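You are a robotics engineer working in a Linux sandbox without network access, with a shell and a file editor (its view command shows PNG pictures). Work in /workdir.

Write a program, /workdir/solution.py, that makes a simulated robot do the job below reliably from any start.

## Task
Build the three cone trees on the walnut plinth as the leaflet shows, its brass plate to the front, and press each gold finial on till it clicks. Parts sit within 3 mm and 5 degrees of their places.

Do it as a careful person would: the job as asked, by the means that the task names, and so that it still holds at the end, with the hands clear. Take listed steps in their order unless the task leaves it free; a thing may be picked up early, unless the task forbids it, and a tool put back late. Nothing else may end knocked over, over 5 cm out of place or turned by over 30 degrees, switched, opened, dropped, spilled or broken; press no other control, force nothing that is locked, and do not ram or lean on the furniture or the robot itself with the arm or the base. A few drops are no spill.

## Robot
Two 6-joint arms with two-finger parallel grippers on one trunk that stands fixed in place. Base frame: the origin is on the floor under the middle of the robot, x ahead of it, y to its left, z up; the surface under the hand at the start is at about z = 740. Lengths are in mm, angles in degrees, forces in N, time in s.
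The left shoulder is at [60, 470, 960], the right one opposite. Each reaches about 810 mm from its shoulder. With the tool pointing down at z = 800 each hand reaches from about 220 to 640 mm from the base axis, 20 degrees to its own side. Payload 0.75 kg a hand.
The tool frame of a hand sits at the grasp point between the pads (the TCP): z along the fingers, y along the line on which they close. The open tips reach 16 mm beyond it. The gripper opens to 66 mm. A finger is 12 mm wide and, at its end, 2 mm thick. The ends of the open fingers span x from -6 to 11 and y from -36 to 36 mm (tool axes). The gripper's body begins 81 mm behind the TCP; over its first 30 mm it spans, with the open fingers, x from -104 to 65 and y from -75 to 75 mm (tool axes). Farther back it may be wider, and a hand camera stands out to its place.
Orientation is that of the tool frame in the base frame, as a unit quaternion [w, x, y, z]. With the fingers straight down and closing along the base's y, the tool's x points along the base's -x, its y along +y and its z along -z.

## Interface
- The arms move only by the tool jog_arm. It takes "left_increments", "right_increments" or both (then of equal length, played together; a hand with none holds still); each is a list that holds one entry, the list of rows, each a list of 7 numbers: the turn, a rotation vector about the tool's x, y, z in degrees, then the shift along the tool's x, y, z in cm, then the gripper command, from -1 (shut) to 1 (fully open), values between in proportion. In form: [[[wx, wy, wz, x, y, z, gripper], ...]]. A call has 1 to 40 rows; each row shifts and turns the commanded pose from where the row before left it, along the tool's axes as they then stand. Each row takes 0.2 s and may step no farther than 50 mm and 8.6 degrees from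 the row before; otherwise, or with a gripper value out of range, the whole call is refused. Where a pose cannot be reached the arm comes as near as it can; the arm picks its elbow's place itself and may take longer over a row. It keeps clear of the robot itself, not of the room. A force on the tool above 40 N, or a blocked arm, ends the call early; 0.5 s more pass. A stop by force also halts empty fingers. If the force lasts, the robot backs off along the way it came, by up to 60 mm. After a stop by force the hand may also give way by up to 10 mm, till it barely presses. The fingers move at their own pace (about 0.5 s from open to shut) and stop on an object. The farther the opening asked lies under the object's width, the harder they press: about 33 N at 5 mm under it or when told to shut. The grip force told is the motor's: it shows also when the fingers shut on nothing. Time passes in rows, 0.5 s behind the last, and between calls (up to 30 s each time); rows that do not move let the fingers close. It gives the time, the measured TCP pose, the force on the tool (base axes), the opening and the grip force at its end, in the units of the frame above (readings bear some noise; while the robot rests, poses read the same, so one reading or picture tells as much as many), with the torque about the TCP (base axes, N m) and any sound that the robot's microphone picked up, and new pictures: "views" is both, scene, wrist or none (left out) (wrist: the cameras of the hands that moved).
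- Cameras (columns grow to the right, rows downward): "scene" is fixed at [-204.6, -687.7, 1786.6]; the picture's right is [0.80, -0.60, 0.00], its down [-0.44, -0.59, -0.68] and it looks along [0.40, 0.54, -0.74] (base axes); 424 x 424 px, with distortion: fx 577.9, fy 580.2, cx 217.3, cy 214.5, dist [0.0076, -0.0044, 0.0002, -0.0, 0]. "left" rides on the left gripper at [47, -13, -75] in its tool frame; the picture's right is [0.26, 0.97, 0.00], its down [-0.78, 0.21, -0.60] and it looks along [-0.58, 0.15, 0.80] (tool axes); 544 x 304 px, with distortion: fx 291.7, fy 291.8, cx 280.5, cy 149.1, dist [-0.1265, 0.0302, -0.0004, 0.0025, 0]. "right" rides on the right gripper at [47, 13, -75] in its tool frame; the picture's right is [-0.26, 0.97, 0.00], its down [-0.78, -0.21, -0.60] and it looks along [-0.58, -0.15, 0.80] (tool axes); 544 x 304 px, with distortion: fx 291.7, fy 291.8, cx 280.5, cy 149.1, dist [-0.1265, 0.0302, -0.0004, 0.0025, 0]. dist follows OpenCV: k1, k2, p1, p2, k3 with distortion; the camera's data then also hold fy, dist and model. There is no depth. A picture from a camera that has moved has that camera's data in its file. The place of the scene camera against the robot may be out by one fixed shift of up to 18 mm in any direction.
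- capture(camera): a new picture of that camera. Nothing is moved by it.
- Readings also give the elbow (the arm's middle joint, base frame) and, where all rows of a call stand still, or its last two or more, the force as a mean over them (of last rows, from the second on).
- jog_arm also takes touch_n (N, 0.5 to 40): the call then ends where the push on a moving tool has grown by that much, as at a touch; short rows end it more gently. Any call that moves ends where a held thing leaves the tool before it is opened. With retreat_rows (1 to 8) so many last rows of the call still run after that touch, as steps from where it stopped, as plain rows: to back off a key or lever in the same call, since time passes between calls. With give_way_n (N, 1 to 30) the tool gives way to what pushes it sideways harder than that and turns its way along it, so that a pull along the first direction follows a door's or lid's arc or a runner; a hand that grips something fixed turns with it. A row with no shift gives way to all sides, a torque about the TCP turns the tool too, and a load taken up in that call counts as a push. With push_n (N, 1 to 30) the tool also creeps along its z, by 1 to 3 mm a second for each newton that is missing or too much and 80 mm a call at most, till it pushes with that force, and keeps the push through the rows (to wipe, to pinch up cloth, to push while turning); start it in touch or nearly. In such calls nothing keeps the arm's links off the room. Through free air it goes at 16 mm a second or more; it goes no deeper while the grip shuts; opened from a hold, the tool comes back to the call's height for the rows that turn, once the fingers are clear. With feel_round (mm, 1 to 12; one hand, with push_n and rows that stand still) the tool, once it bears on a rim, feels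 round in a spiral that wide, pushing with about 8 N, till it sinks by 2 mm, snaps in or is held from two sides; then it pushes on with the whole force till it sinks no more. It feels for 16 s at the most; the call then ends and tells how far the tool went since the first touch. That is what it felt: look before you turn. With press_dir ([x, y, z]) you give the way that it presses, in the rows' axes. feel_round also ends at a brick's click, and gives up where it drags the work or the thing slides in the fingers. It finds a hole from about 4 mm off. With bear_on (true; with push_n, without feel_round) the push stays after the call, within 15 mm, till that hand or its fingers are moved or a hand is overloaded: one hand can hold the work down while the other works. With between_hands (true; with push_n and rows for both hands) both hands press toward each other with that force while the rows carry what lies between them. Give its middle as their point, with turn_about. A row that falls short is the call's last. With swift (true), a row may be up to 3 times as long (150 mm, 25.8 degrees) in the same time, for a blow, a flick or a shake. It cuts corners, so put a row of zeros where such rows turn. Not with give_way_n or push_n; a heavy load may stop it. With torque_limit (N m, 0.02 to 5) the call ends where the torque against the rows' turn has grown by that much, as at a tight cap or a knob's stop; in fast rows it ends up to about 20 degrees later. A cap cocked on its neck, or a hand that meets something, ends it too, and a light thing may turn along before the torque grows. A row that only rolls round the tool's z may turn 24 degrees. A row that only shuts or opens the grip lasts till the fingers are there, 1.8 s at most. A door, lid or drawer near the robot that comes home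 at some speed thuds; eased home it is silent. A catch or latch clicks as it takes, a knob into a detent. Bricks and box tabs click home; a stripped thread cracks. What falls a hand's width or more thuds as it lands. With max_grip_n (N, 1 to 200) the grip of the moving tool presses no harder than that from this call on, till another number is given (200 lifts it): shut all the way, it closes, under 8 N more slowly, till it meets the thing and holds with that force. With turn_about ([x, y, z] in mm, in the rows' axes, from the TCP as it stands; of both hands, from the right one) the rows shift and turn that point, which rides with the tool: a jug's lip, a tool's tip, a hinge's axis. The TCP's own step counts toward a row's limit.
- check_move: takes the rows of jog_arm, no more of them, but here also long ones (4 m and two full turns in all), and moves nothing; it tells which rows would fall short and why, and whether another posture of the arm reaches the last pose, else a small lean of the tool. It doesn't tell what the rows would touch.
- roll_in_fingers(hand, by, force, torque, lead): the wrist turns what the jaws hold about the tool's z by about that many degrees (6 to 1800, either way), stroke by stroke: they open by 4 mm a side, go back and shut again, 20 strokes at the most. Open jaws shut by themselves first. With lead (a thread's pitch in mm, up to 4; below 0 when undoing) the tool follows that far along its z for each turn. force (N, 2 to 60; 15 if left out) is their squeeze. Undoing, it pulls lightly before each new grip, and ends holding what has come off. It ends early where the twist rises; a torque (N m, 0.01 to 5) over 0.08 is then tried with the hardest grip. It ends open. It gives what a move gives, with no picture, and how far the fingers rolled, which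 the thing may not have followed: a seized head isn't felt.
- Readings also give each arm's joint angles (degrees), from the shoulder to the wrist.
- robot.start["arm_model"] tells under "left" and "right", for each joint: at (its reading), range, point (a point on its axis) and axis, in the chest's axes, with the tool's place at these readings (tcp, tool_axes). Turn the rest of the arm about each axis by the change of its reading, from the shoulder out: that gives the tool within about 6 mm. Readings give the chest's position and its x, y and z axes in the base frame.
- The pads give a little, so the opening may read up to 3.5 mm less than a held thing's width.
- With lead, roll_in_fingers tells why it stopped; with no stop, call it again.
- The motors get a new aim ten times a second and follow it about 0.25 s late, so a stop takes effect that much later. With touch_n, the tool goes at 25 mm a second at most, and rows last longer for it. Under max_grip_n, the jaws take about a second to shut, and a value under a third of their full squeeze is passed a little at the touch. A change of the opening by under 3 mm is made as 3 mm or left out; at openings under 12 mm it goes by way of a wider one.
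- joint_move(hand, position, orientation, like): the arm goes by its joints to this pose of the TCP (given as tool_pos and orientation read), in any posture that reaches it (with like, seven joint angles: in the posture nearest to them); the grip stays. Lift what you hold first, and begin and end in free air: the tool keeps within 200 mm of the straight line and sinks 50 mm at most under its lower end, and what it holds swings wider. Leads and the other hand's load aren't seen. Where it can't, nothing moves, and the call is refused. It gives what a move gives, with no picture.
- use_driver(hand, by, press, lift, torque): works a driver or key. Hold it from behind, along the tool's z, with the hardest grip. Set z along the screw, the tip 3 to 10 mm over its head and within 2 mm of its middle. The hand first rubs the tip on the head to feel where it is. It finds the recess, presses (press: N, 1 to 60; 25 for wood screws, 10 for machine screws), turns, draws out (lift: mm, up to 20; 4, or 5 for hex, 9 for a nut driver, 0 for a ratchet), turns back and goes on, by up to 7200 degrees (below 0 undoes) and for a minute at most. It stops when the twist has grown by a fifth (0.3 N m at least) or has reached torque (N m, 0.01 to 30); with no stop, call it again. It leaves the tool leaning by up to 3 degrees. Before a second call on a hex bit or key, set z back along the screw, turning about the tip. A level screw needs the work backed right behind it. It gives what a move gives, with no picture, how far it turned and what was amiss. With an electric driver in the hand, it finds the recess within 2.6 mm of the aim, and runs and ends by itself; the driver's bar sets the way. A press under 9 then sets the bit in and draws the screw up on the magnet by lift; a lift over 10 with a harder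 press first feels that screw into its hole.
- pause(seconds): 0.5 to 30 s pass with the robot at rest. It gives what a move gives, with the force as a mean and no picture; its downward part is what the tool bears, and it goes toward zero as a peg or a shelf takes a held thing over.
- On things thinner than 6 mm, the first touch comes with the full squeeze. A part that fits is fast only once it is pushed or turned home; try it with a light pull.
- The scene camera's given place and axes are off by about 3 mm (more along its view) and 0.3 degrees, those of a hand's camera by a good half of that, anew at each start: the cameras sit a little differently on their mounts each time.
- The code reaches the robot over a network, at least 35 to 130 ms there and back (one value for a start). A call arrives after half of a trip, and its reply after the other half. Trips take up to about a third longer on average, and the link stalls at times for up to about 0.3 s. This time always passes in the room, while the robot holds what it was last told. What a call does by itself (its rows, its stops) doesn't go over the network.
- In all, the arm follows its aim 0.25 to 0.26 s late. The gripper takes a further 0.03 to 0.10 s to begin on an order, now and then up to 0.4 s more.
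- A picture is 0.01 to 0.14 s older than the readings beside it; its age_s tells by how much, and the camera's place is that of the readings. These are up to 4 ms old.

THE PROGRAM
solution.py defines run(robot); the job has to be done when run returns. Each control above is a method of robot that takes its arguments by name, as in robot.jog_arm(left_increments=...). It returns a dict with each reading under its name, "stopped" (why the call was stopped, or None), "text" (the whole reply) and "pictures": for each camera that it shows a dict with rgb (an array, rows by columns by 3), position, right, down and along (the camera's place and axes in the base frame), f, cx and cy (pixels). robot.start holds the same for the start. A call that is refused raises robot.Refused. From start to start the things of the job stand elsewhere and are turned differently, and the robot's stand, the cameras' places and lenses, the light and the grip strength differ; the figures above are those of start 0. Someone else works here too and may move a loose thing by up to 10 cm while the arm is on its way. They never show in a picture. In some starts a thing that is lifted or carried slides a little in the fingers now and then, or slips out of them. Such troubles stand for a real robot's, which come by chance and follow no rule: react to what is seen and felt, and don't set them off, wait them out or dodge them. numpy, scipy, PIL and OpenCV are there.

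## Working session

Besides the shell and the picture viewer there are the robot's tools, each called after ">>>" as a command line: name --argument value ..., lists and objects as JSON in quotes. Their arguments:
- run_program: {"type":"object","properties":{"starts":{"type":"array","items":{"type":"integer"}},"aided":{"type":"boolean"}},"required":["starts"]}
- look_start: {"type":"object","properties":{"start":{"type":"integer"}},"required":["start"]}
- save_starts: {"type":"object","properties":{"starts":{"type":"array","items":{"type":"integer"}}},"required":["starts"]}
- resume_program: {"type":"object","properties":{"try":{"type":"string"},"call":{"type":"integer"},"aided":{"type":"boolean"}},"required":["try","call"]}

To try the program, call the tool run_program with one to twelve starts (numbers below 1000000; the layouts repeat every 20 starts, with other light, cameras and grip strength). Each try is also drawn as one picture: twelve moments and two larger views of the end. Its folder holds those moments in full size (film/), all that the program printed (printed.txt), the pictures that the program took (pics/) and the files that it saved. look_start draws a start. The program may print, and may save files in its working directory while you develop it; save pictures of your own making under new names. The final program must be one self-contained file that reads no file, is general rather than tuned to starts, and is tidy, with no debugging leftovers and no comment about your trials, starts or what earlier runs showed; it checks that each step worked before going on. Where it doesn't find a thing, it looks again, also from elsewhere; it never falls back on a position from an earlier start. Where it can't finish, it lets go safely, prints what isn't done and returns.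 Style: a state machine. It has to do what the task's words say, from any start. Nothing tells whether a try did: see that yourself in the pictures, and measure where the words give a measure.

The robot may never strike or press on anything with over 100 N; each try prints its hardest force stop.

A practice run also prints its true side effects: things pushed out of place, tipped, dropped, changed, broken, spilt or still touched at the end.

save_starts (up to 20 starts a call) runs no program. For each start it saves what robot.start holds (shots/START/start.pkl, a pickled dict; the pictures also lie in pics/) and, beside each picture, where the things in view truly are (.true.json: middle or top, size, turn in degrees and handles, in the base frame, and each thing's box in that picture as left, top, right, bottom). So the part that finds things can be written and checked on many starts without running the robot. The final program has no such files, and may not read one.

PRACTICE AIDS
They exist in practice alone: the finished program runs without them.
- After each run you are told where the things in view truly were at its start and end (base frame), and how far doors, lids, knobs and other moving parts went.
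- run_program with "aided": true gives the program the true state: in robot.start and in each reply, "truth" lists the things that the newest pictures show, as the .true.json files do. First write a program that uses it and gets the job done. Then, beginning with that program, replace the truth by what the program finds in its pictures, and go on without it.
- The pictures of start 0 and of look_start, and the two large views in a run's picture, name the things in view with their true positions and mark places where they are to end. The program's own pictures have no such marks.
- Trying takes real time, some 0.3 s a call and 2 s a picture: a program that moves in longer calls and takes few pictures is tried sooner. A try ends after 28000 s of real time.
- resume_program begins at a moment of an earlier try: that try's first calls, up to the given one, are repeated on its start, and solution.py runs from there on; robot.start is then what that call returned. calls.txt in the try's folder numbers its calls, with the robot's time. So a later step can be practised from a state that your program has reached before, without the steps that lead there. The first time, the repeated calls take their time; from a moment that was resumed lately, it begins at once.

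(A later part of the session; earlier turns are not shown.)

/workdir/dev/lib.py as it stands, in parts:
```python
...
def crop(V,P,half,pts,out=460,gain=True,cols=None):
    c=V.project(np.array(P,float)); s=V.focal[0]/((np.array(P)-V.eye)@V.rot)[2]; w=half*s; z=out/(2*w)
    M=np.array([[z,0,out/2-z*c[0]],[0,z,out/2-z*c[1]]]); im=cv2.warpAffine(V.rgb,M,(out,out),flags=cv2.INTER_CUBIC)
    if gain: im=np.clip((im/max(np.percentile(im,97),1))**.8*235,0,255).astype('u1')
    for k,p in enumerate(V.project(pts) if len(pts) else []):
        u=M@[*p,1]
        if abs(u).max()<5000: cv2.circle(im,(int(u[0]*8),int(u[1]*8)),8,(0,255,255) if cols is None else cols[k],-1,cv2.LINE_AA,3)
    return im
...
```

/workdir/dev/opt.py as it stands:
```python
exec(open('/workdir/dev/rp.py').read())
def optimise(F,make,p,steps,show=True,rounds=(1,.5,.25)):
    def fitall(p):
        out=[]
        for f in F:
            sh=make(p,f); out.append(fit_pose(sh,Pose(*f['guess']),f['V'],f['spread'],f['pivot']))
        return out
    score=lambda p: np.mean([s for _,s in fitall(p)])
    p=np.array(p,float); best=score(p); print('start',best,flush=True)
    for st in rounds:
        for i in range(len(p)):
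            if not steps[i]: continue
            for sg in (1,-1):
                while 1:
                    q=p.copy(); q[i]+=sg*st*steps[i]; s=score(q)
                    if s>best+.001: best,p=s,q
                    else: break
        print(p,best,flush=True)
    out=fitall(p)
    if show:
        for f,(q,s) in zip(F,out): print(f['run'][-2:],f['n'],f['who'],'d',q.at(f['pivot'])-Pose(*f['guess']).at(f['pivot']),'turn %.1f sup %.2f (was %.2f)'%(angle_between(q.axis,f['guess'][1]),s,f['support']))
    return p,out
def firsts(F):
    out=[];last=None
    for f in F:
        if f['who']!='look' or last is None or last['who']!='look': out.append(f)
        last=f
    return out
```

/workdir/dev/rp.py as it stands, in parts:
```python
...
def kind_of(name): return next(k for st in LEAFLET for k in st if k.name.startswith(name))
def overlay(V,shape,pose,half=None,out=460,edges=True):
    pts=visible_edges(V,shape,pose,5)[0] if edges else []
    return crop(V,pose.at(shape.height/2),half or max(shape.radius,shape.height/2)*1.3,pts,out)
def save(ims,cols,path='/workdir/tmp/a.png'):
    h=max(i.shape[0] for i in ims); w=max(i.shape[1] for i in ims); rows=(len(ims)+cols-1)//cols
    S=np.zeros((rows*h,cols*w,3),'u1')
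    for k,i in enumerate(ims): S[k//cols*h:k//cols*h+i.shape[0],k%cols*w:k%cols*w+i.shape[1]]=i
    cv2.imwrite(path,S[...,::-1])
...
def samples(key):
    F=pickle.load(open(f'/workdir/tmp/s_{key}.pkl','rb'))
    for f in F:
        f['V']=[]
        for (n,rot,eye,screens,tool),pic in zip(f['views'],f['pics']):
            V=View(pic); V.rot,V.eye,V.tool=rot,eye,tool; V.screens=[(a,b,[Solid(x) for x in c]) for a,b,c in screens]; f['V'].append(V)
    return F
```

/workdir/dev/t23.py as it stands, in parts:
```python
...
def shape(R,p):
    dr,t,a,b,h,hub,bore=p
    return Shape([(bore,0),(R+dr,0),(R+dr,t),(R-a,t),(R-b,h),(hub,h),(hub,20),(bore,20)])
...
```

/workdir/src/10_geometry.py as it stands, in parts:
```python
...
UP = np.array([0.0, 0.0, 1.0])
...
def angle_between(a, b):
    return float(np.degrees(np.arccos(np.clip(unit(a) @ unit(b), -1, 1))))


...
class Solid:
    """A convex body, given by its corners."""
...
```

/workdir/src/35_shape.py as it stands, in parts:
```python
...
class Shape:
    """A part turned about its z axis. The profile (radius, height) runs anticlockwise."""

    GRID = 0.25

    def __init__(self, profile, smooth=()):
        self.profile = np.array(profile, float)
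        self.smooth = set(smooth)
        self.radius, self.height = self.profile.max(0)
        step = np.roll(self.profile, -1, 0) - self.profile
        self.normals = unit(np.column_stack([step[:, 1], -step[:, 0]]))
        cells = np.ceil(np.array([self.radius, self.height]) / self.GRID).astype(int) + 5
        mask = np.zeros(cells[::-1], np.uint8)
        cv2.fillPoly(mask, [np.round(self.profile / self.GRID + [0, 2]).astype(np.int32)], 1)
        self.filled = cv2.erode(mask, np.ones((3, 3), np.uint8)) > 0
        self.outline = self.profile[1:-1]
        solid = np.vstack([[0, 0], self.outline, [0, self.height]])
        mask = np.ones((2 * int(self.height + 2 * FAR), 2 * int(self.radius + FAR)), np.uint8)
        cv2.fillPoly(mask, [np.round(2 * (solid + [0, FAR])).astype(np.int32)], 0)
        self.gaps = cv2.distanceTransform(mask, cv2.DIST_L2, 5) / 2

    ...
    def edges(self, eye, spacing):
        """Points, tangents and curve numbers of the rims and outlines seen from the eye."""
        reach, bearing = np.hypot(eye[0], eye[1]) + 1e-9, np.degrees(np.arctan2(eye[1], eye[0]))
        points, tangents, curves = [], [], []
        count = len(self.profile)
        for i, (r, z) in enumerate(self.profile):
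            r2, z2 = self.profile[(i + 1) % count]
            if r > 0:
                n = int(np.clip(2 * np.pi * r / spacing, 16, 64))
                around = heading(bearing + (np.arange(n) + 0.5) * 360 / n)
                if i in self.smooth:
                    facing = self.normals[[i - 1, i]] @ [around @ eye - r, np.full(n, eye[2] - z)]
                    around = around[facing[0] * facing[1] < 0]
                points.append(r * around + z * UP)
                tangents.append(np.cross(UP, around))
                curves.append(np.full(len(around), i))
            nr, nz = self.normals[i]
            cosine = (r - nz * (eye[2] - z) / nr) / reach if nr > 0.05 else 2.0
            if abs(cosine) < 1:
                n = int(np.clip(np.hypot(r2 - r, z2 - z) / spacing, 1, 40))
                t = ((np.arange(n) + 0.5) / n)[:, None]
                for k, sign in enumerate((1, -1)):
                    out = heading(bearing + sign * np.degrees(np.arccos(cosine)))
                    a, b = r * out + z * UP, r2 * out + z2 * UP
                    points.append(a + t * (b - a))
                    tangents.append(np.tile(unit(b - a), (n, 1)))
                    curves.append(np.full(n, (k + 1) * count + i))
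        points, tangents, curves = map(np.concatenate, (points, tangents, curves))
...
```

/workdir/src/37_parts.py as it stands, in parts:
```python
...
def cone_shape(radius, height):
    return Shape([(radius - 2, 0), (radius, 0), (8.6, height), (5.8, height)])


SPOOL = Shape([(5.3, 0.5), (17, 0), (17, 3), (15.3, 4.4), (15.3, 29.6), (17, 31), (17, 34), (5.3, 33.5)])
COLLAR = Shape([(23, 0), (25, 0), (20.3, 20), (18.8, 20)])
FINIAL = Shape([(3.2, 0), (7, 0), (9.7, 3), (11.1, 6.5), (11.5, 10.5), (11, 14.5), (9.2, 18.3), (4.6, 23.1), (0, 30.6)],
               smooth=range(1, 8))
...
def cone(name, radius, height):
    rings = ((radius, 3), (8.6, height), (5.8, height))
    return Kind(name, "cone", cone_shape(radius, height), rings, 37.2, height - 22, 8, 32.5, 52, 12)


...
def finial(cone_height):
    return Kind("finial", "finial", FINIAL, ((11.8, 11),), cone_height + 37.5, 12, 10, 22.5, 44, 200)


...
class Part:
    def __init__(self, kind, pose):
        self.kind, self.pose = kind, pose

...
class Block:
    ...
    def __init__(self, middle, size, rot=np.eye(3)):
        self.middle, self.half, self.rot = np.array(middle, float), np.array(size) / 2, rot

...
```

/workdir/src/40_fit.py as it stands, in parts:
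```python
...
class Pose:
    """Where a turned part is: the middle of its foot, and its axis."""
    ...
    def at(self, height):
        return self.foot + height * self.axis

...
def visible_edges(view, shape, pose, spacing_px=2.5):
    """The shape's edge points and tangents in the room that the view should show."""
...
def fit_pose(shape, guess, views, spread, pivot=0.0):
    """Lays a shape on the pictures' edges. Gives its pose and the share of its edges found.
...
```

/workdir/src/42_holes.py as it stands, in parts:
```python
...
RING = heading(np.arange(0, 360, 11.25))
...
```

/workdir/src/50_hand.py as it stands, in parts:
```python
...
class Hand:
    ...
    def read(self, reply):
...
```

View /workdir/tmp/a.png

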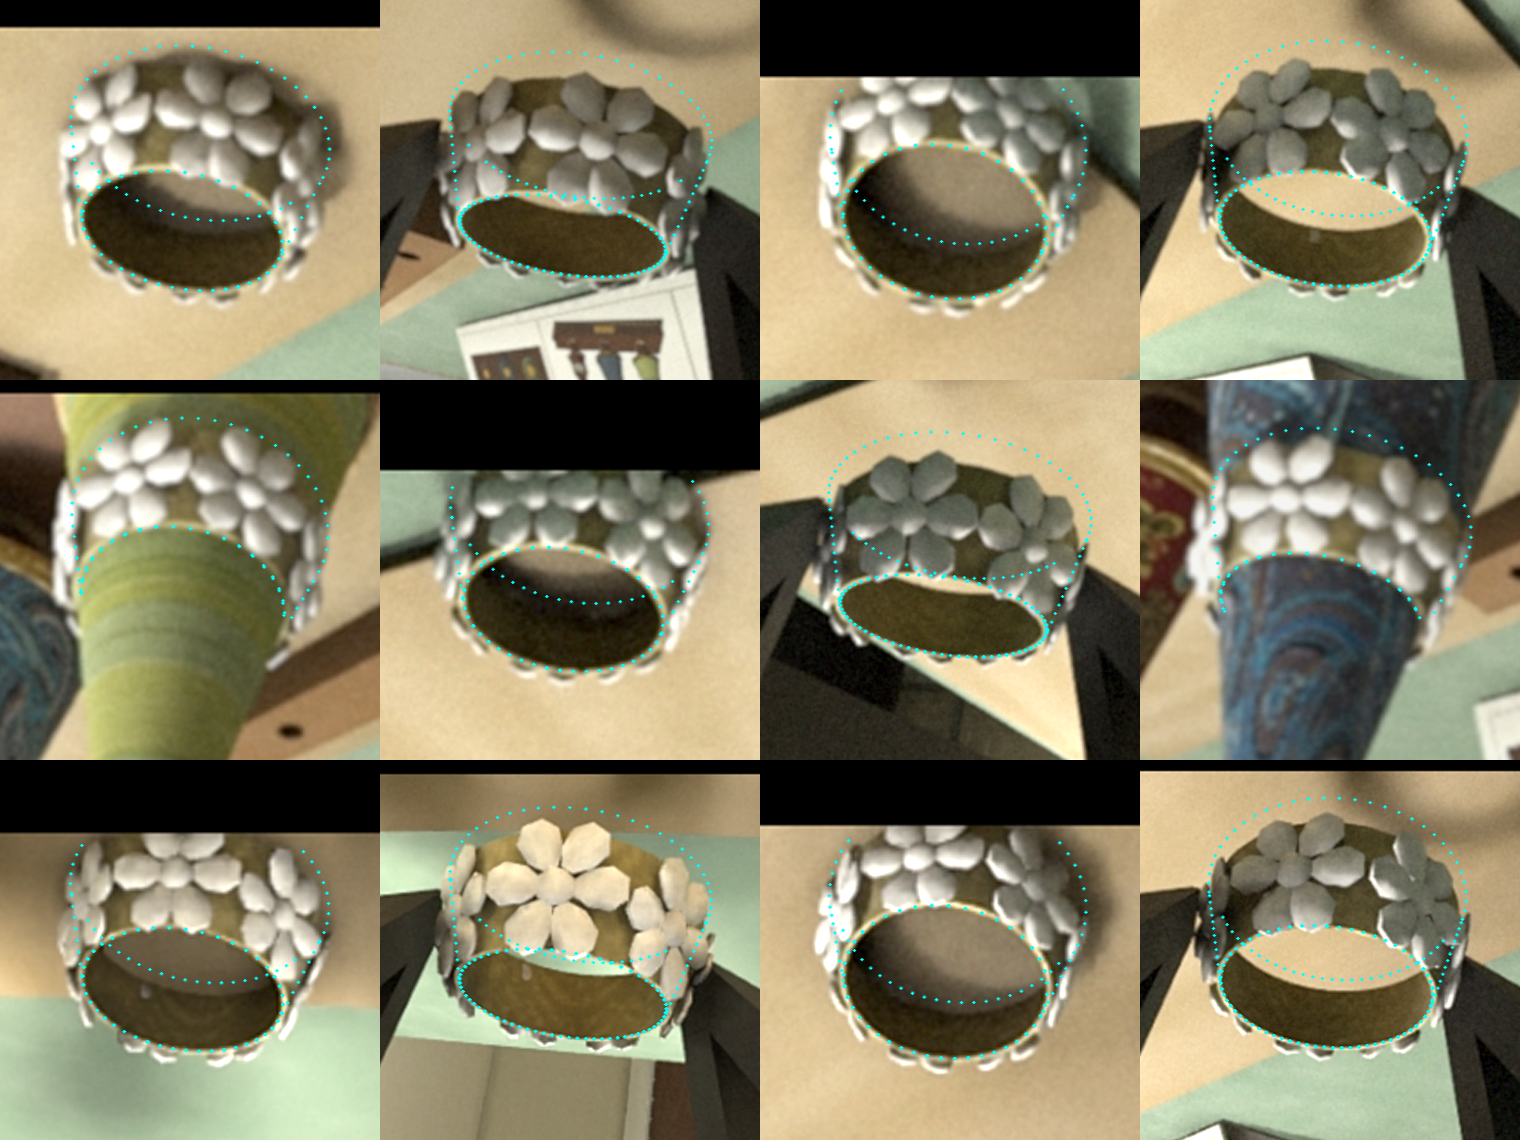

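```bash
cd /workdir; cat > dev/t31.py <<'E'
exec(open('/workdir/dev/opt.py').read())
F=firsts(samples('collar'))
for f in F:
    if f['who']=='see_seated':
        g=Pose(*f['guess']); top=g.foot+61.2*UP
        for V in f['V']: V.screens=V.screens+[(np.eye(3),np.zeros(3),[Solid(np.vstack([top+7.3*RING, top-80*UP+26.2*RING]))])]
def make(p,f):
    a,b,c,d,h,z=p; return Shape([(a,z),(a+b,z),(c+d,h),(c,h)])
res=[]
for p0 in ([21,.8,17.7,.8,20,0],[21.9,.8,17.7,.8,19,1],[21.5,.8,17.7,.8,18,2]):
    res.append(optimise(F,make,p0,[.5,.4,.3,.3,.6,.6],show=False))
p,out=max(res,key=lambda r:np.mean([s for _,s in r[1]]))
for f,(q,s) in zip(F,out): print(f['run'][-2:],f['n'],f['who'],'d',q.at(f['pivot'])-Pose(*f['guess']).at(f['pivot']),'turn %.1f sup %.2f (was %.2f)'%(angle_between(q.axis,f['guess'][1]),s,f['support']))
save([overlay(f['V'][0],make(p,f),q,half=34,out=380) for f,(q,s) in list(zip(F,out))[:8]],4)
E
time python3 dev/t31.py
```

```text
start 0.4595487900399888
[20.5  0.8 17.7  0.2 20.   0. ] 0.5411924176379472
[20.25  0.8  17.7   0.2  20.    0.  ] 0.5508256998547477
[20.12  0.8  17.7   0.2  20.15  0.  ] 0.5609043467819952
start 0.45331265104908675
[22.9  1.2 17.7  0.2 18.4  1. ] 0.5306342311400031
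[22.9   1.   17.85  0.05 18.4   1.  ] 0.5556622510411231
[22.9   1.   17.85  0.05 18.4   1.15] 0.5576314170423826
start 0.4592488222410968
[21.   0.8 17.7  0.8 18.   2. ] 0.4757864426123709
[21.    0.8  17.85  0.5  18.    2.  ] 0.4943718057793483
[21.12  0.9  17.85  0.5  18.    2.  ] 0.5078869647427396
41 711 approach d [ 0.71 -0.48  0.06] turn 0.4 sup 0.63 (was 0.31)
41 720 look d [-0.83 -0.24  0.22] turn 0.1 sup 0.52 (was 0.35)
41 774 approach d [ 0.1  -1.15  0.04] turn 0.2 sup 0.65 (was 0.32)
41 781 look d [-0.45 -0.22 -0.78] turn 0.1 sup 0.51 (was 0.29)
41 804 see_seated d [-3.11  1.89 -0.32] turn 2.5 sup 0.41 (was 0.32)
41 807 approach d [ 0.5   0.04 -0.2 ] turn 0.5 sup 0.64 (was 0.37)
41 815 look d [-0.5   0.19  0.07] turn 0.7 sup 0.48 (was 0.33)
41 838 see_seated d [-1.79  0.59 -0.46] turn 0.9 sup 0.65 (was 0.29)
42 748 approach d [-1.46 -1.28 -0.29] turn 0.2 sup 0.63 (was 0.41)
42 754 look d [1.67 0.28 0.68] turn 0.5 sup 0.46 (was 0.29)
44 722 approach d [-0.19  1.92 -0.26] turn 0.2 sup 0.66 (was 0.48)
44 728 look d [1.06 0.31 0.38] turn 0.3 sup 0.52 (was 0.35)
44 753 see_seated d [-1.13  0.03  0.82] turn 0.2 sup 0.79 (was 0.36)
44 757 approach d [ 0.72  0.53 -0.06] turn 0.3 sup 0.68 (was 0.45)
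44 763 look d [1.34 0.31 0.2 ] turn 0.1 sup 0.54 (was 0.31)
44 788 see_seated d [-0.45  1.39  0.81] turn 0.2 sup 0.72 (was 0.35)
44 791 approach d [ 1.96 -0.58 -0.13] turn 0.1 sup 0.68 (was 0.43)
44 797 look d [-0.3   0.31  0.76] turn 0.1 sup 0.55 (was 0.39)
44 823 see_seated d [0.05 0.9  0.56] turn 0.6 sup 0.81 (was 0.33)
47 594 approach d [-0.22 -0.4   0.08] turn 0.5 sup 0.59 (was 0.42)
47 600 look d [1.54 0.6  0.2 ] turn 0.1 sup 0.33 (was 0.34)
47 626 see_seated d [-2.85 -2.17 -0.43] turn 2.7 sup 0.53 (was 0.33)
47 629 approach d [ 0.75 -1.96 -0.06] turn 1.2 sup 0.50 (was 0.32)
47 635 look d [ 1.48 -1.33  0.61] turn 1.0 sup 0.26 (was 0.32)
47 661 see_seated d [0.48 1.99 0.53] turn 0.9 sup 0.47 (was 0.28)
49 654 approach d [-1.93  1.87 -0.15] turn 0.3 sup 0.62 (was 0.39)
49 660 look d [0.91 0.74 0.61] turn 0.2 sup 0.46 (was 0.25)
49 685 see_seated d [-1.84  1.56 -0.75] turn 0.8 sup 0.43 (was 0.27)
real	1m2.094s
user	1m58.357s
sys	0m0.341s
```

View /workdir/tmp/a.png

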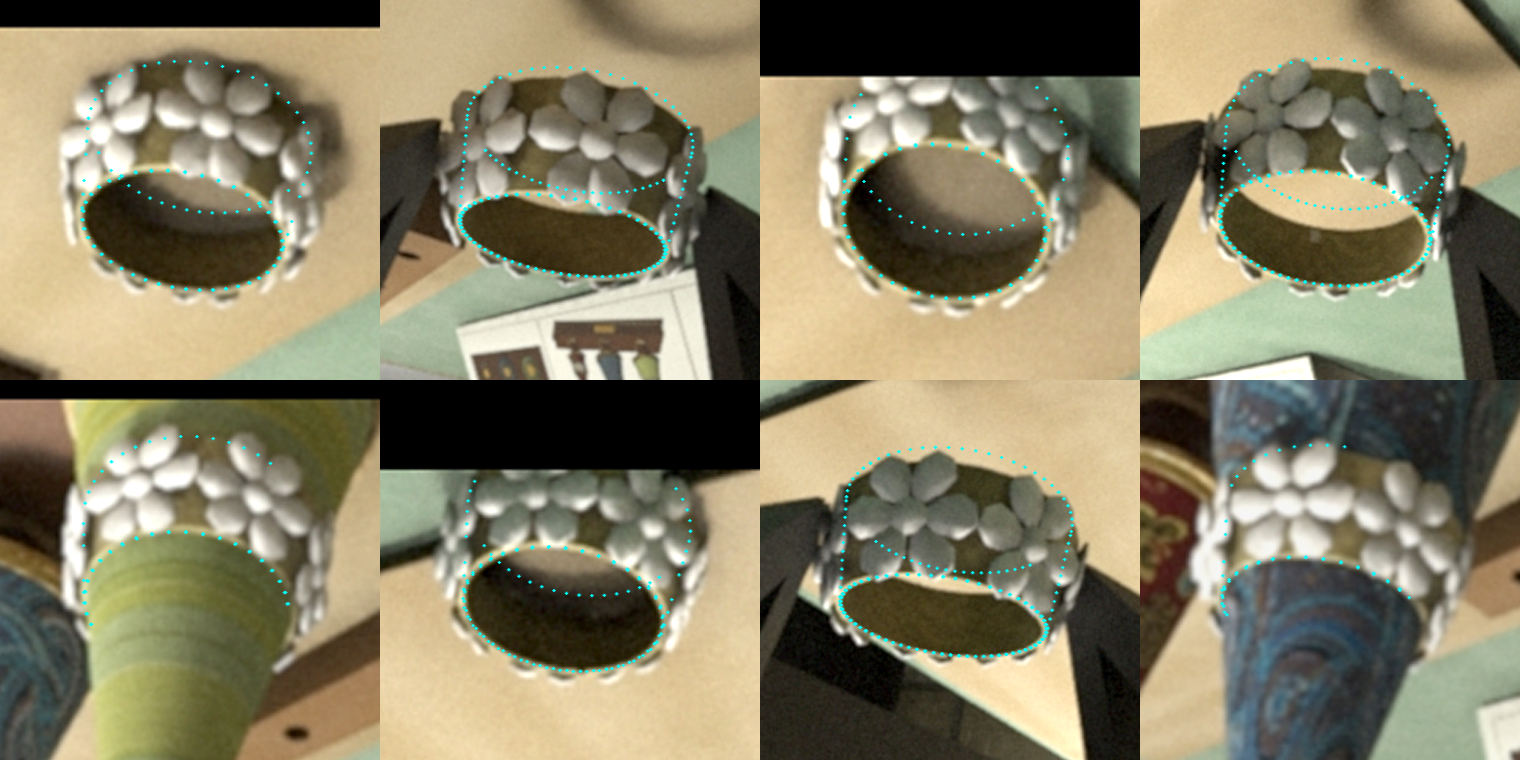

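```bash
cd /workdir; cat > dev/t31.py <<'E'
exec(open('/workdir/dev/opt.py').read())
F=[f for f in firsts(samples('collar')) if f['who']!='see_seated']
def make(p,f):
    a,b,c,d,h,z=p; return Shape([(a,z),(a+b,z),(c+d,h),(c,h)])
res=[]
for h in (17.5,18.5,19.5):
  for L in (14,15,16,17,18):
    p=[17.8+.236*L,.7,17.8,.15,h,h-L]
    out=[fit_pose(make(p,f),Pose(*f['guess']),f['V'],f['spread'],f['pivot']) for f in F]
    d=np.mean([q.at(12)-Pose(*f['guess']).at(12) for f,(q,s) in zip(F,out) if f['who']=='look'],0)
    print(h,L,'%.3f %.3f'%tuple(np.mean([s for f,(q,s) in zip(F,out) if f['who']==w]) for w in ('approach','look')),d); res.append((np.mean([s for q,s in out]),p,out))
_,p,out=max(res,key=lambda r:r[0])
p,out=optimise(F,make,p,[.3,.3,.2,0,.4,.4],show=False)
save([overlay(f['V'][0],make(p,f),q,half=34,out=380) for f,(q,s) in list(zip(F,out))[:8]],4)
E
time python3 dev/t31.py
```

```text
17.5 14 0.527 0.389 [-1.36  0.37 -0.93]
17.5 15 0.540 0.407 [-0.77  0.26 -1.79]
17.5 16 0.560 0.463 [-0.45  0.11 -2.08]
17.5 17 0.560 0.451 [-1.25  0.29 -0.97]
17.5 18 0.556 0.406 [-1.58  0.35 -0.58]
18.5 14 0.572 0.400 [-0.68  0.24 -0.41]
18.5 15 0.584 0.419 [-0.06  0.08 -1.24]
18.5 16 0.604 0.464 [ 0.12 -0.05 -1.44]
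18.5 17 0.601 0.455 [-0.7   0.19 -0.28]
18.5 18 0.596 0.412 [-0.94  0.28 -0.03]
19.5 14 0.588 0.403 [-0.06  0.19  0.1 ]
19.5 15 0.601 0.422 [ 0.74  0.01 -0.83]
19.5 16 0.619 0.474 [ 0.74  0.02 -0.82]
19.5 17 0.618 0.464 [-0.07  0.2   0.33]
19.5 18 0.607 0.425 [-0.28  0.25  0.55]
start 0.5462835908457062
[20.68  0.7  17.8   0.15 19.5   3.9 ] 0.5718473980142136
[20.68  0.7  17.8   0.15 19.7   3.9 ] 0.577393801984541
[20.68  0.7  17.75  0.15 19.7   3.9 ] 0.5828221764325257
real	0m21.364s
user	0m38.529s
sys	0m0.256s
```

View /workdir/tmp/a.png

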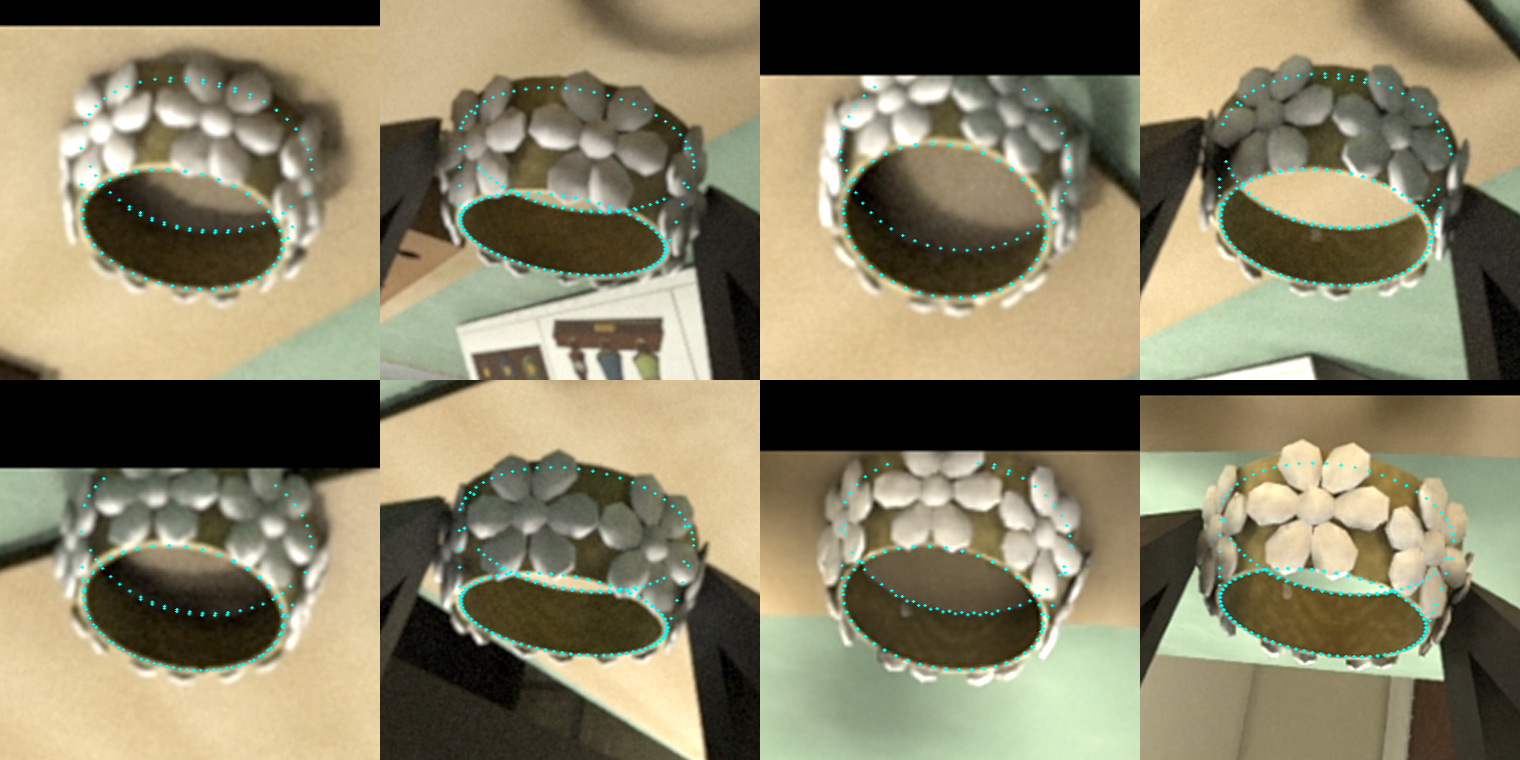

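```bash
cd /workdir; python3 - <<'E'
import re
p='src/35_shape.py'; s=open(p).read()
s=s.replace('''    """A part turned about its z axis. The profile (radius, height) runs anticlockwise."""
''','''    """A part turned about its z axis. The profile (radius, height) runs anticlockwise.

    Its smooth corners show only as outlines, its ragged ones give no edge to go by."""
''')
s=s.replace('''    def __init__(self, profile, smooth=()):
        self.profile = np.array(profile, float)
        self.smooth = set(smooth)
''','''    def __init__(self, profile, smooth=(), ragged=()):
        self.profile = np.array(profile, float)
        self.smooth, self.ragged = set(smooth), set(ragged)
''')
s=s.replace('''            if r > 0:
''','''            if r > 0 and i not in self.ragged:
''')
s=s.replace('''            if abs(cosine) < 1:
''','''            if abs(cosine) < 1 and not self.ragged & {i, i + 1}:
''')
open(p,'w').write(s)
p='src/37_parts.py'; s=open(p).read()
s=s.replace("COLLAR = Shape([(23, 0), (25, 0), (20.3, 20), (18.8, 20)])","COLLAR = Shape([(21.5, 3), (22.3, 3), (25.3, 7), (22, 17), (17.8, 19.3)], ragged=(2, 3))")
open(p,'w').write(s)
E
cat > dev/t31.py <<'E'
exec(open('/workdir/dev/opt.py').read())
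F=firsts(samples('collar'))
for f in F:
    if f['who']=='see_seated':
        g=Pose(*f['guess']); top=g.foot+61.2*UP
        for V in f['V']: V.screens=V.screens+[(np.eye(3),np.zeros(3),[Solid(np.vstack([top+7.3*RING, top-80*UP+26.2*RING]))])]
def make(p,f):
    a,b,c,h,z=p; return Shape([(a,z),(a+b,z),(25.3,7),(22,17),(c,h)],ragged=(2,3))
p,out=optimise(F,make,[21.5,.8,17.8,19.3,3],[.3,.3,.2,.3,.3])
E
time python3 dev/t31.py
cat > dev/t32.py <<'E'
exec(open('/workdir/dev/opt.py').read())
F=firsts(samples('finial')); F=[f for f in F if f['who']!='see_seated' or f['support']>.3]
base=np.array([(3.2, 0), (7, 0), (9.7, 3), (11.1, 6.5), (11.5, 10.5), (11, 14.5), (9.2, 18.3), (4.6, 23.1), (0, 30.6)])
def make(p,f):
    pr=base.copy(); pr[1:8,0]+=p[:7]; pr[8,1]+=p[7]; pr[:2,1]+=p[8]
    return Shape(pr,smooth=range(1,8))
p,out=optimise(F,make,np.zeros(9),[.6,.4,.3,.3,.3,.4,.5,.6,0])
print(make(p,0).profile)
save([overlay(f['V'][0],make(p,f),q,half=19,out=380) for f,(q,s) in list(zip(F,out))[:12]],4)
E
time python3 dev/t32.py
```

```text
start 0.4750298399412599
[21.8  0.8 18.  19.6  3.6] 0.6296612973627731
[21.2  0.8 18.  19.6  3.9] 0.6581665710297206
[21.2   0.8  17.95 19.68  3.97] 0.66418911368553
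41 711 approach d [ 0.88 -0.86  0.19] turn 0.4 sup 0.67 (was 0.31)
41 720 look d [-0.4   0.07 -0.81] turn 0.5 sup 0.60 (was 0.35)
41 774 approach d [ 0.4  -1.56 -0.01] turn 0.1 sup 0.69 (was 0.32)
41 781 look d [-1.25 -0.11 -0.32] turn 0.4 sup 0.81 (was 0.29)
41 804 see_seated d [-2.18  1.32 -0.59] turn 1.6 sup 0.50 (was 0.32)
41 807 approach d [ 0.08 -0.58 -0.25] turn 0.4 sup 0.65 (was 0.37)
41 815 look d [-0.08 -0.09 -1.05] turn 0.3 sup 0.52 (was 0.33)
41 838 see_seated d [-1.8   0.51  0.22] turn 0.9 sup 0.59 (was 0.29)
42 748 approach d [-1.34 -0.88 -0.18] turn 0.4 sup 0.78 (was 0.41)
42 754 look d [ 1.87  0.14 -0.32] turn 1.3 sup 0.62 (was 0.29)
44 722 approach d [ 0.15  1.52 -0.3 ] turn 0.2 sup 0.79 (was 0.48)
44 728 look d [0.82 0.21 0.11] turn 0.6 sup 0.76 (was 0.35)
44 753 see_seated d [-0.45 -0.71  0.41] turn 0.3 sup 0.87 (was 0.36)
44 757 approach d [ 0.93 -0.02 -0.16] turn 0.2 sup 0.76 (was 0.45)
44 763 look d [1.04 0.45 0.03] turn 0.3 sup 0.81 (was 0.31)
44 788 see_seated d [-0.18  0.81  0.76] turn 0.0 sup 0.75 (was 0.35)
44 791 approach d [ 1.56 -1.13 -0.13] turn 0.1 sup 0.71 (was 0.43)
44 797 look d [ 0.14  0.42 -0.43] turn 0.6 sup 0.63 (was 0.39)
44 823 see_seated d [0.09 0.6  0.82] turn 0.8 sup 0.70 (was 0.33)
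47 594 approach d [ 0.05 -0.03  0.06] turn 0.3 sup 0.73 (was 0.42)
47 600 look d [ 1.66  0.57 -0.59] turn 0.9 sup 0.66 (was 0.34)
47 626 see_seated d [-2.01 -1.73 -0.24] turn 1.2 sup 0.60 (was 0.33)
47 629 approach d [ 0.77 -1.38 -0.05] turn 0.5 sup 0.49 (was 0.32)
47 635 look d [1.59 0.05 0.85] turn 1.4 sup 0.36 (was 0.32)
47 661 see_seated d [0.67 1.62 0.7 ] turn 0.3 sup 0.59 (was 0.28)
49 654 approach d [-1.36  1.71 -0.26] turn 0.1 sup 0.69 (was 0.39)
49 660 look d [0.82 0.74 0.05] turn 0.3 sup 0.79 (was 0.25)
49 685 see_seated d [-1.22  1.21 -0.72] turn 0.5 sup 0.49 (was 0.27)
start 0.5534286536562515
[0.  0.4 0.3 0.  0.3 0.4 0.5 0.  0. ] 0.6054545035641096
[0.6  0.4  0.15 0.   0.3  0.4  0.25 0.   0.  ] 0.6217915986329919
[0.6  0.2  0.15 0.   0.3  0.4  0.38 0.   0.  ] 0.6324397360882029
41 890 approach d [ 0.82 -1.01 -0.03] turn 0.0 sup 0.55 (was 0.54)
41 896 look d [-0.23 -0.28  0.11] turn 0.1 sup 0.55 (was 0.55)
44 875 approach d [0.63 1.66 0.19] turn 0.2 sup 0.75 (was 0.61)
44 884 look d [-0.33 -0.12 -0.48] turn 0.2 sup 0.69 (was 0.55)
44 909 see_seated d [-0.21  1.65  2.23] turn 1.3 sup 0.83 (was 0.78)
44 912 approach d [-0.23  1.42  0.05] turn 0.0 sup 0.52 (was 0.44)
44 918 look d [ 0.06 -0.16 -0.54] turn 0.2 sup 0.64 (was 0.46)
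44 944 see_seated d [0.56 1.64 1.53] turn 0.5 sup 0.71 (was 0.59)
44 947 approach d [-0.32 -0.72 -0.05] turn 0.9 sup 0.81 (was 0.76)
44 953 look d [ 0.28 -0.01  0.25] turn 0.2 sup 0.66 (was 0.64)
44 1024 approach d [ 0.81 -2.48 -0.31] turn 0.0 sup 0.22 (was 0.18)
44 1077 approach d [-1.8   2.34  0.44] turn 0.1 sup 0.65 (was 0.54)
44 1083 look d [-0.4  -0.24 -0.41] turn 0.2 sup 0.64 (was 0.56)
[[ 3.2   0.  ]
 [ 7.6   0.  ]
 [ 9.9   3.  ]
 [11.25  6.5 ]
 [11.5  10.5 ]
 [11.3  14.5 ]
 [ 9.6  18.3 ]
 [ 4.97 23.1 ]
 [ 0.   30.6 ]]
real	0m15.316s
user	0m27.246s
sys	0m0.295s

real	0m10.955s
user	0m19.697s
sys	0m0.100s
```

View /workdir/tmp/a.png

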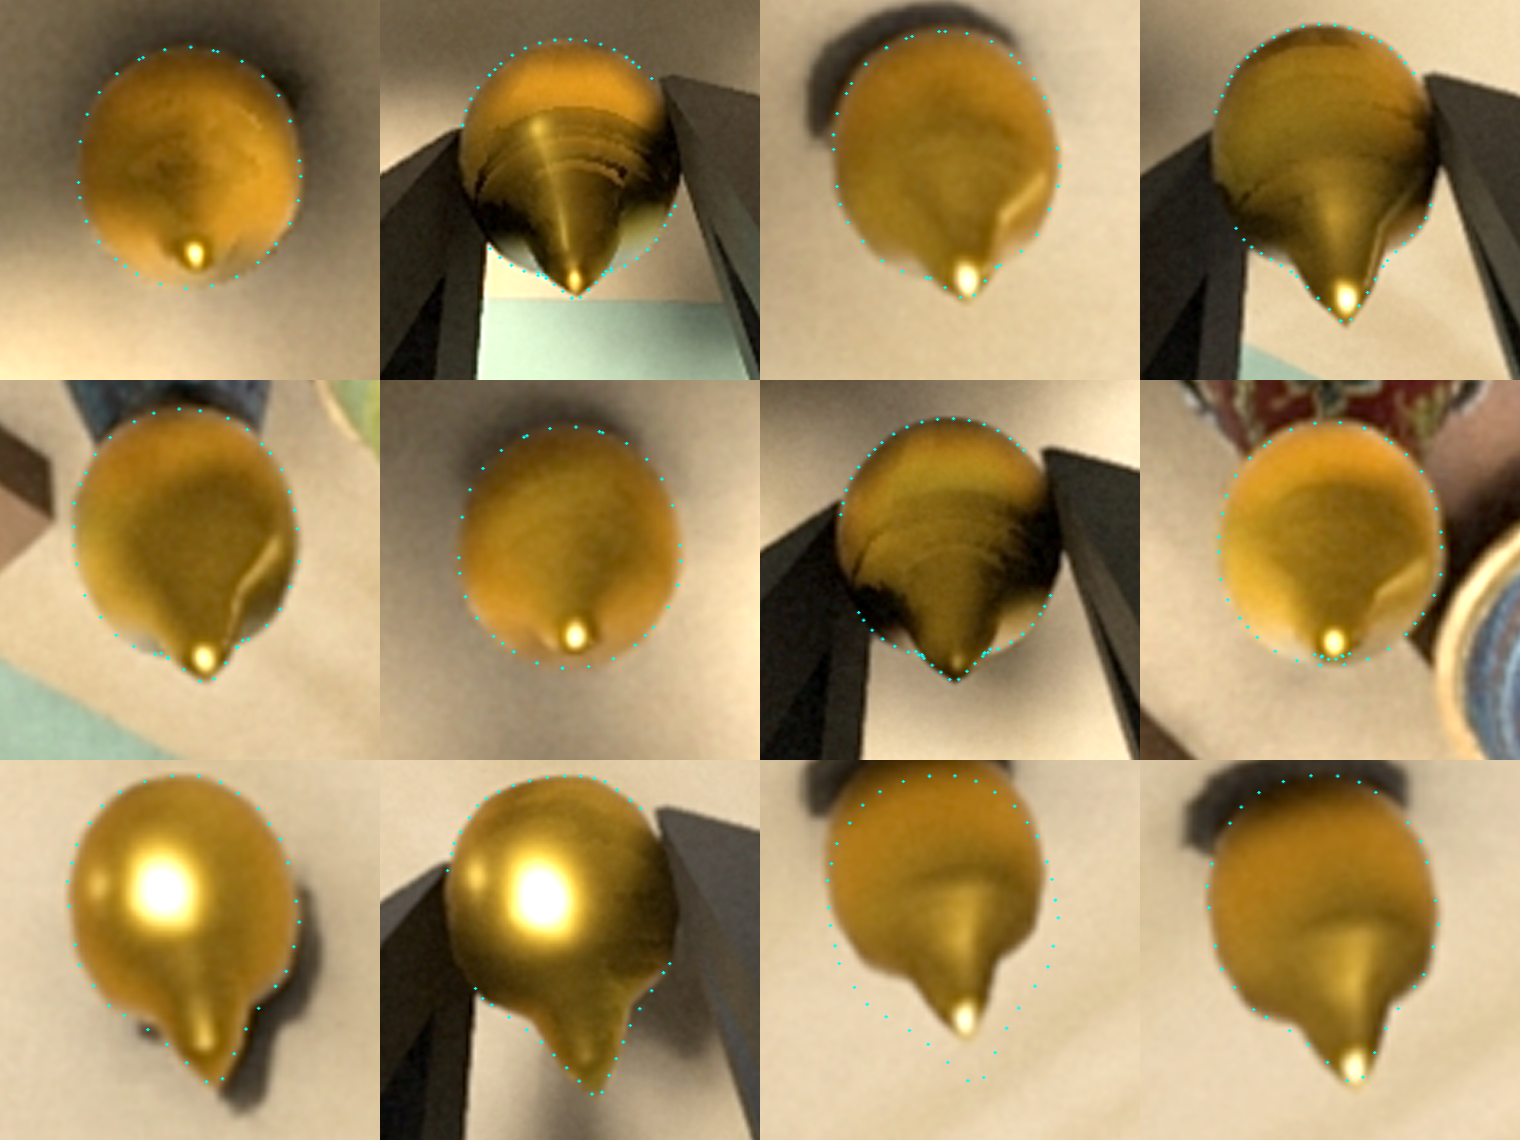

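```bash
cd /workdir; python3 - <<'E'
p='src/37_parts.py'; s=open(p).read()
s=s.replace("COLLAR = Shape([(21.5, 3), (22.3, 3), (25.3, 7), (22, 17), (17.8, 19.3)], ragged=(2, 3))","COLLAR = Shape([(21.2, 3.9), (22, 3.9), (25.3, 7), (22, 17), (17.95, 19.7)], ragged=(2, 3))")
s=s.replace("""FINIAL = Shape([(3.2, 0), (7, 0), (9.7, 3), (11.1, 6.5), (11.5, 10.5), (11, 14.5), (9.2, 18.3), (4.6, 23.1), (0, 30.6)],""","""FINIAL = Shape([(3.2, 0), (7.6, 0), (9.9, 3), (11.25, 6.5), (11.5, 10.5), (11.3, 14.5), (9.6, 18.3), (5, 23.1), (0, 30.6)],""")
s=s.replace("cone_height + 37.5","cone_height + 39.0")
open(p,'w').write(s)
E
cat > dev/t33.py <<'E'
exec(open('/workdir/dev/opt.py').read())
F=firsts(samples('cone'))
def make(p,f):
    k=kind_of(f['name']); R,H=k.shape.radius,k.shape.height
    return Shape([(R+p[0]-2,0),(R+p[0],0),(p[1],H+p[3]),(p[2],H+p[3])])
p,out=optimise(F[::2],make,[0,8.6,7,0],[.4,.3,.5,.5])
save([overlay(f['V'][0],make(p,f),Pose(q.at(0),q.axis),out=380) for f,(q,s) in list(zip(F[::2],out))[:4]]+[crop(f['V'][0],q.at(make(p,f).height),18,visible_edges(f['V'][0],make(p,f),q,3)[0],380) for f,(q,s) in list(zip(F[::2],out))[:8]],4)
E
time python3 dev/t33.py
```

```text
start 0.708396183816813
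[0.  8.6 6.5 0. ] 0.7894753327319044
[-0.2  8.6  6.5  0. ] 0.7910874537924611
[-0.2   8.53  6.5   0.  ] 0.7948536779273532
41 599 approach d [ 1.21 -1.01  0.05] turn 0.1 sup 0.86 (was 0.71)
41 636 see_seated d [-1.2  -0.18 -1.54] turn 0.1 sup 0.78 (was 0.67)
41 647 look d [-0.08 -0.26  0.37] turn 0.9 sup 0.77 (was 0.54)
41 676 approach d [ 1.21 -0.51  0.14] turn 0.8 sup 0.85 (was 0.73)
41 707 see_seated d [-1.04 -1.06  0.39] turn 0.4 sup 0.80 (was 0.69)
42 638 look d [-1.05 -0.08 -0.23] turn 0.5 sup 0.78 (was 0.52)
42 678 approach d [0.33 0.67 0.06] turn 0.5 sup 0.88 (was 0.74)
42 708 see_seated d [-0.89  0.08 -0.54] turn 0.2 sup 0.69 (was 0.59)
42 719 look d [-0.5  -0.18 -0.35] turn 0.4 sup 0.88 (was 0.75)
44 541 approach d [1.42 1.87 0.33] turn 0.1 sup 0.84 (was 0.73)
44 579 see_seated d [ 0.24 -0.25  0.12] turn 0.3 sup 0.76 (was 0.64)
44 589 look d [-0.57 -0.16 -1.02] turn 0.6 sup 0.67 (was 0.52)
44 617 approach d [-2.06  2.15  0.67] turn 0.1 sup 0.81 (was 0.79)
44 718 see_seated d [-0.47 -0.27  0.48] turn 0.2 sup 0.73 (was 0.72)
45 663 look d [-0.17  0.06 -0.4 ] turn 0.1 sup 0.78 (was 0.70)
45 695 approach d [0.22 1.02 0.05] turn 0.8 sup 0.83 (was 0.69)
47 476 approach d [1.13 0.25 0.18] turn 0.1 sup 0.89 (was 0.84)
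47 508 see_seated d [-0.61  0.36  0.08] turn 0.7 sup 0.83 (was 0.76)
47 521 look d [-0.64  0.19 -0.25] turn 0.7 sup 0.82 (was 0.64)
47 554 approach d [1.24 0.21 0.13] turn 0.2 sup 0.78 (was 0.73)
47 590 see_seated d [-0.53 -0.    0.22] turn 0.6 sup 0.76 (was 0.66)
49 539 look d [ 0.09  1.   -0.41] turn 1.3 sup 0.70 (was 0.66)
49 568 approach d [ 1.33 -1.19  0.53] turn 0.2 sup 0.88 (was 0.88)
49 611 see_seated d [ 0.9  -0.03  0.15] turn 0.8 sup 0.76 (was 0.74)
49 624 look d [-0.23  1.2  -0.32] turn 1.4 sup 0.74 (was 0.72)
real	0m13.446s
user	0m23.355s
sys	0m0.482s
```

View /workdir/tmp/a.png

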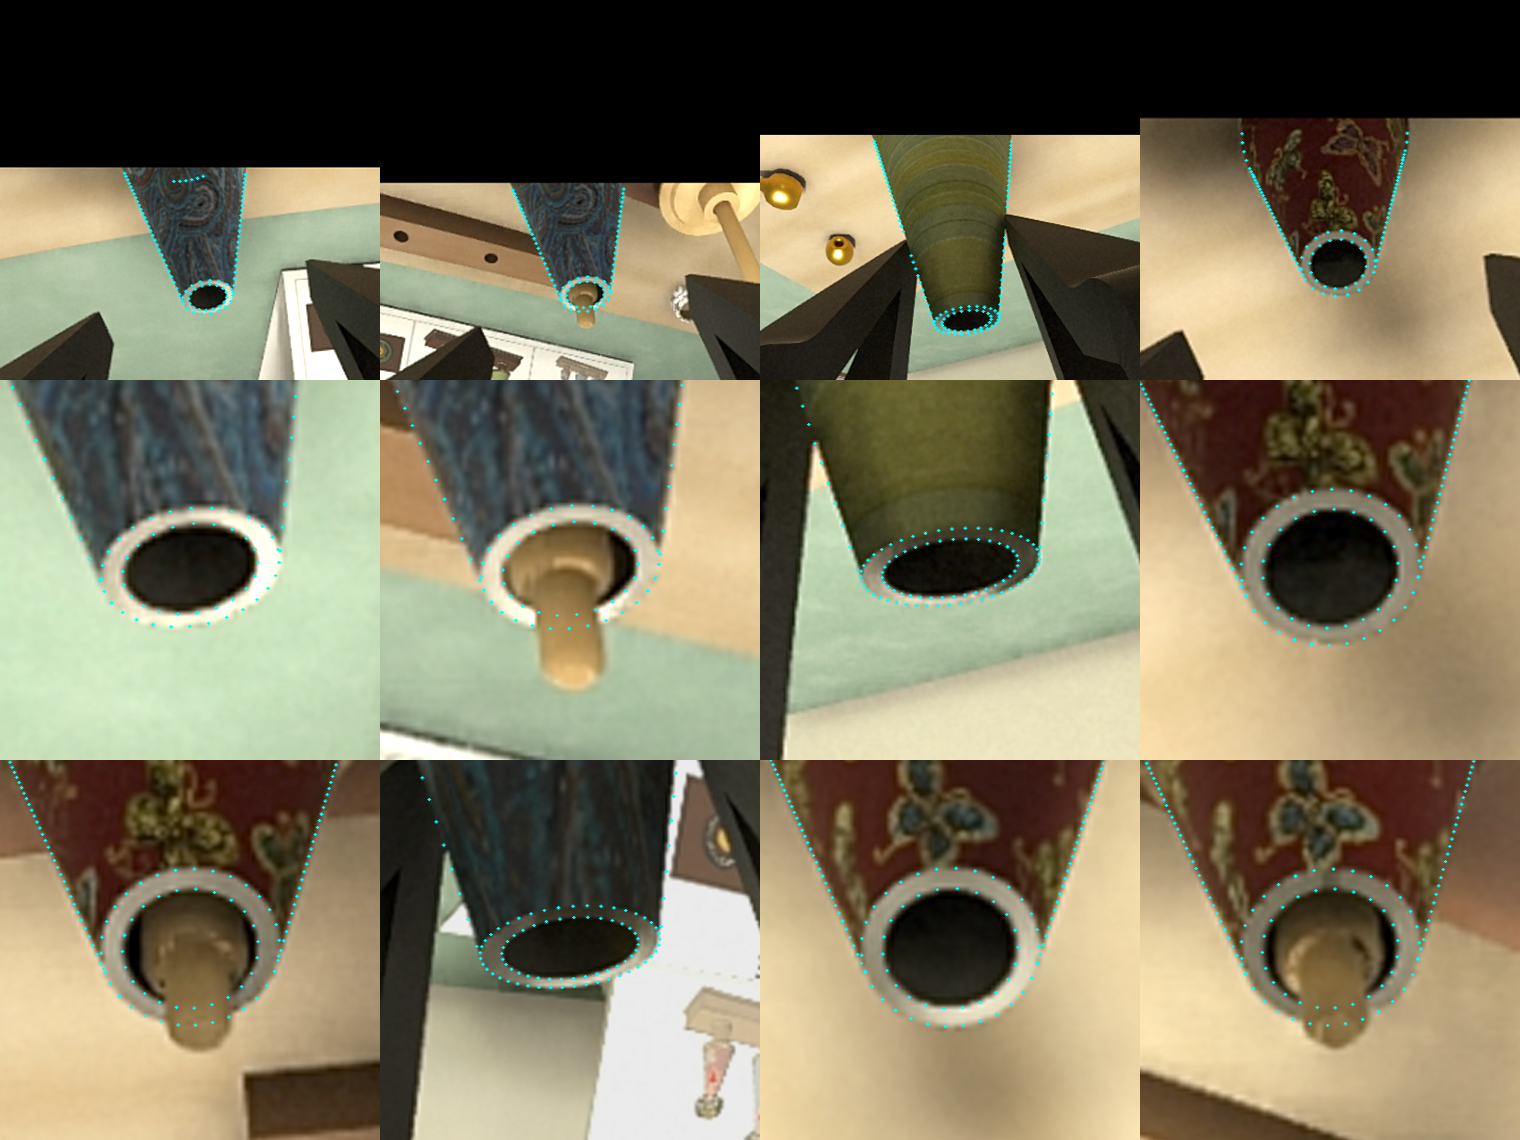

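```bash
cd /workdir; sed -i 's/Shape(\[(radius - 2, 0), (radius, 0), (8.6, height), (5.8, height)\])/Shape([(radius - 2.2, 0), (radius - 0.2, 0), (8.5, height), (6.5, height)])/; s/rings = ((radius, 3), (8.6, height), (5.8, height))/rings = ((radius, 3), (8.5, height), (6.5, height))/' src/37_parts.py
cat > dev/t34.py <<'E'
exec(open('/workdir/dev/opt.py').read())
F=firsts(samples('spool'))[::2]
def make(p,f):
    R,t,r,u,b,d,H=p
    return Shape([(b,d),(R,0),(R,t),(r,u),(r,H-u),(R,H-t),(R,H),(b,H-d)])
p,out=optimise(F,make,[17,3,15.3,4.4,5.3,.5,34],[.2,.5,.4,.6,.2,.4,.4],show=False)
for w in ('approach','look','see_seated'): print(w,np.mean([q.at(32)-Pose(*f['guess']).at(32) for f,(q,s) in zip(F,out) if f['who']==w],0),np.mean([s for f,(q,s) in zip(F,out) if f['who']==w]))
ims=[overlay(f['V'][0],make(p,f),q,out=380) for f,(q,s) in list(zip(F,out))[:4]]
F=samples('ROD_TOP')[::2]
def rodp(p,L):
    r,s,c,t,h,k,e=p
    return Shape([(0, 0), (3.7, 0), (r, 1.3), (r, L-s-c), (r-c, L-s), (t, L-s), (t, L-h), (k, L-e), (0, L)], smooth=(1, 2, 4, 6))
p,out=optimise(F,lambda p,f:rodp(p,60),[4.95,12.3,.75,3.1,1.2,2.1,0.01],[.15,.4,.3,.15,.4,.4,0],show=False)
print('d',np.mean([q.at(60)-Pose(*f['guess']).at(60) for f,(q,s) in zip(F,out)],0))
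ims+=[crop(f['V'][-1],q.at(53),13,visible_edges(f['V'][-1],rodp(p,60),q,2)[0],380) for f,(q,s) in list(zip(F,out))[::3][:8]]
save(ims,4)
E
time python3 dev/t34.py
```

```text
start 0.6973894612581908
[17.   3.  15.3  5.   5.5  0.9 34.4] 0.7240218206313205
[17.1   3.25 15.3   5.    5.5   0.9  34.6 ] 0.7321240216339604
[17.1   3.25 15.3   5.    5.5   0.9  34.6 ] 0.7321240216339604
approach [ 0.05  0.33 -0.28] 0.7545940572861416
look [-0.23  0.5   0.45] 0.7322456391796529
see_seated [ 1.03  0.46 -1.08] 0.7045120010587821
start 0.5428900809518014
[ 4.95 11.1   1.05  2.95  1.2   1.7   0.01] 0.611911609238491
[ 4.95 11.1   0.9   2.95  1.2   1.7   0.01] 0.6136951983583466
[ 4.95 11.1   0.9   2.95  1.2   1.7   0.01] 0.6136951983583466
d [-0.03 -0.24 -0.27]
real	1m16.470s
user	2m18.226s
sys	0m0.948s
```

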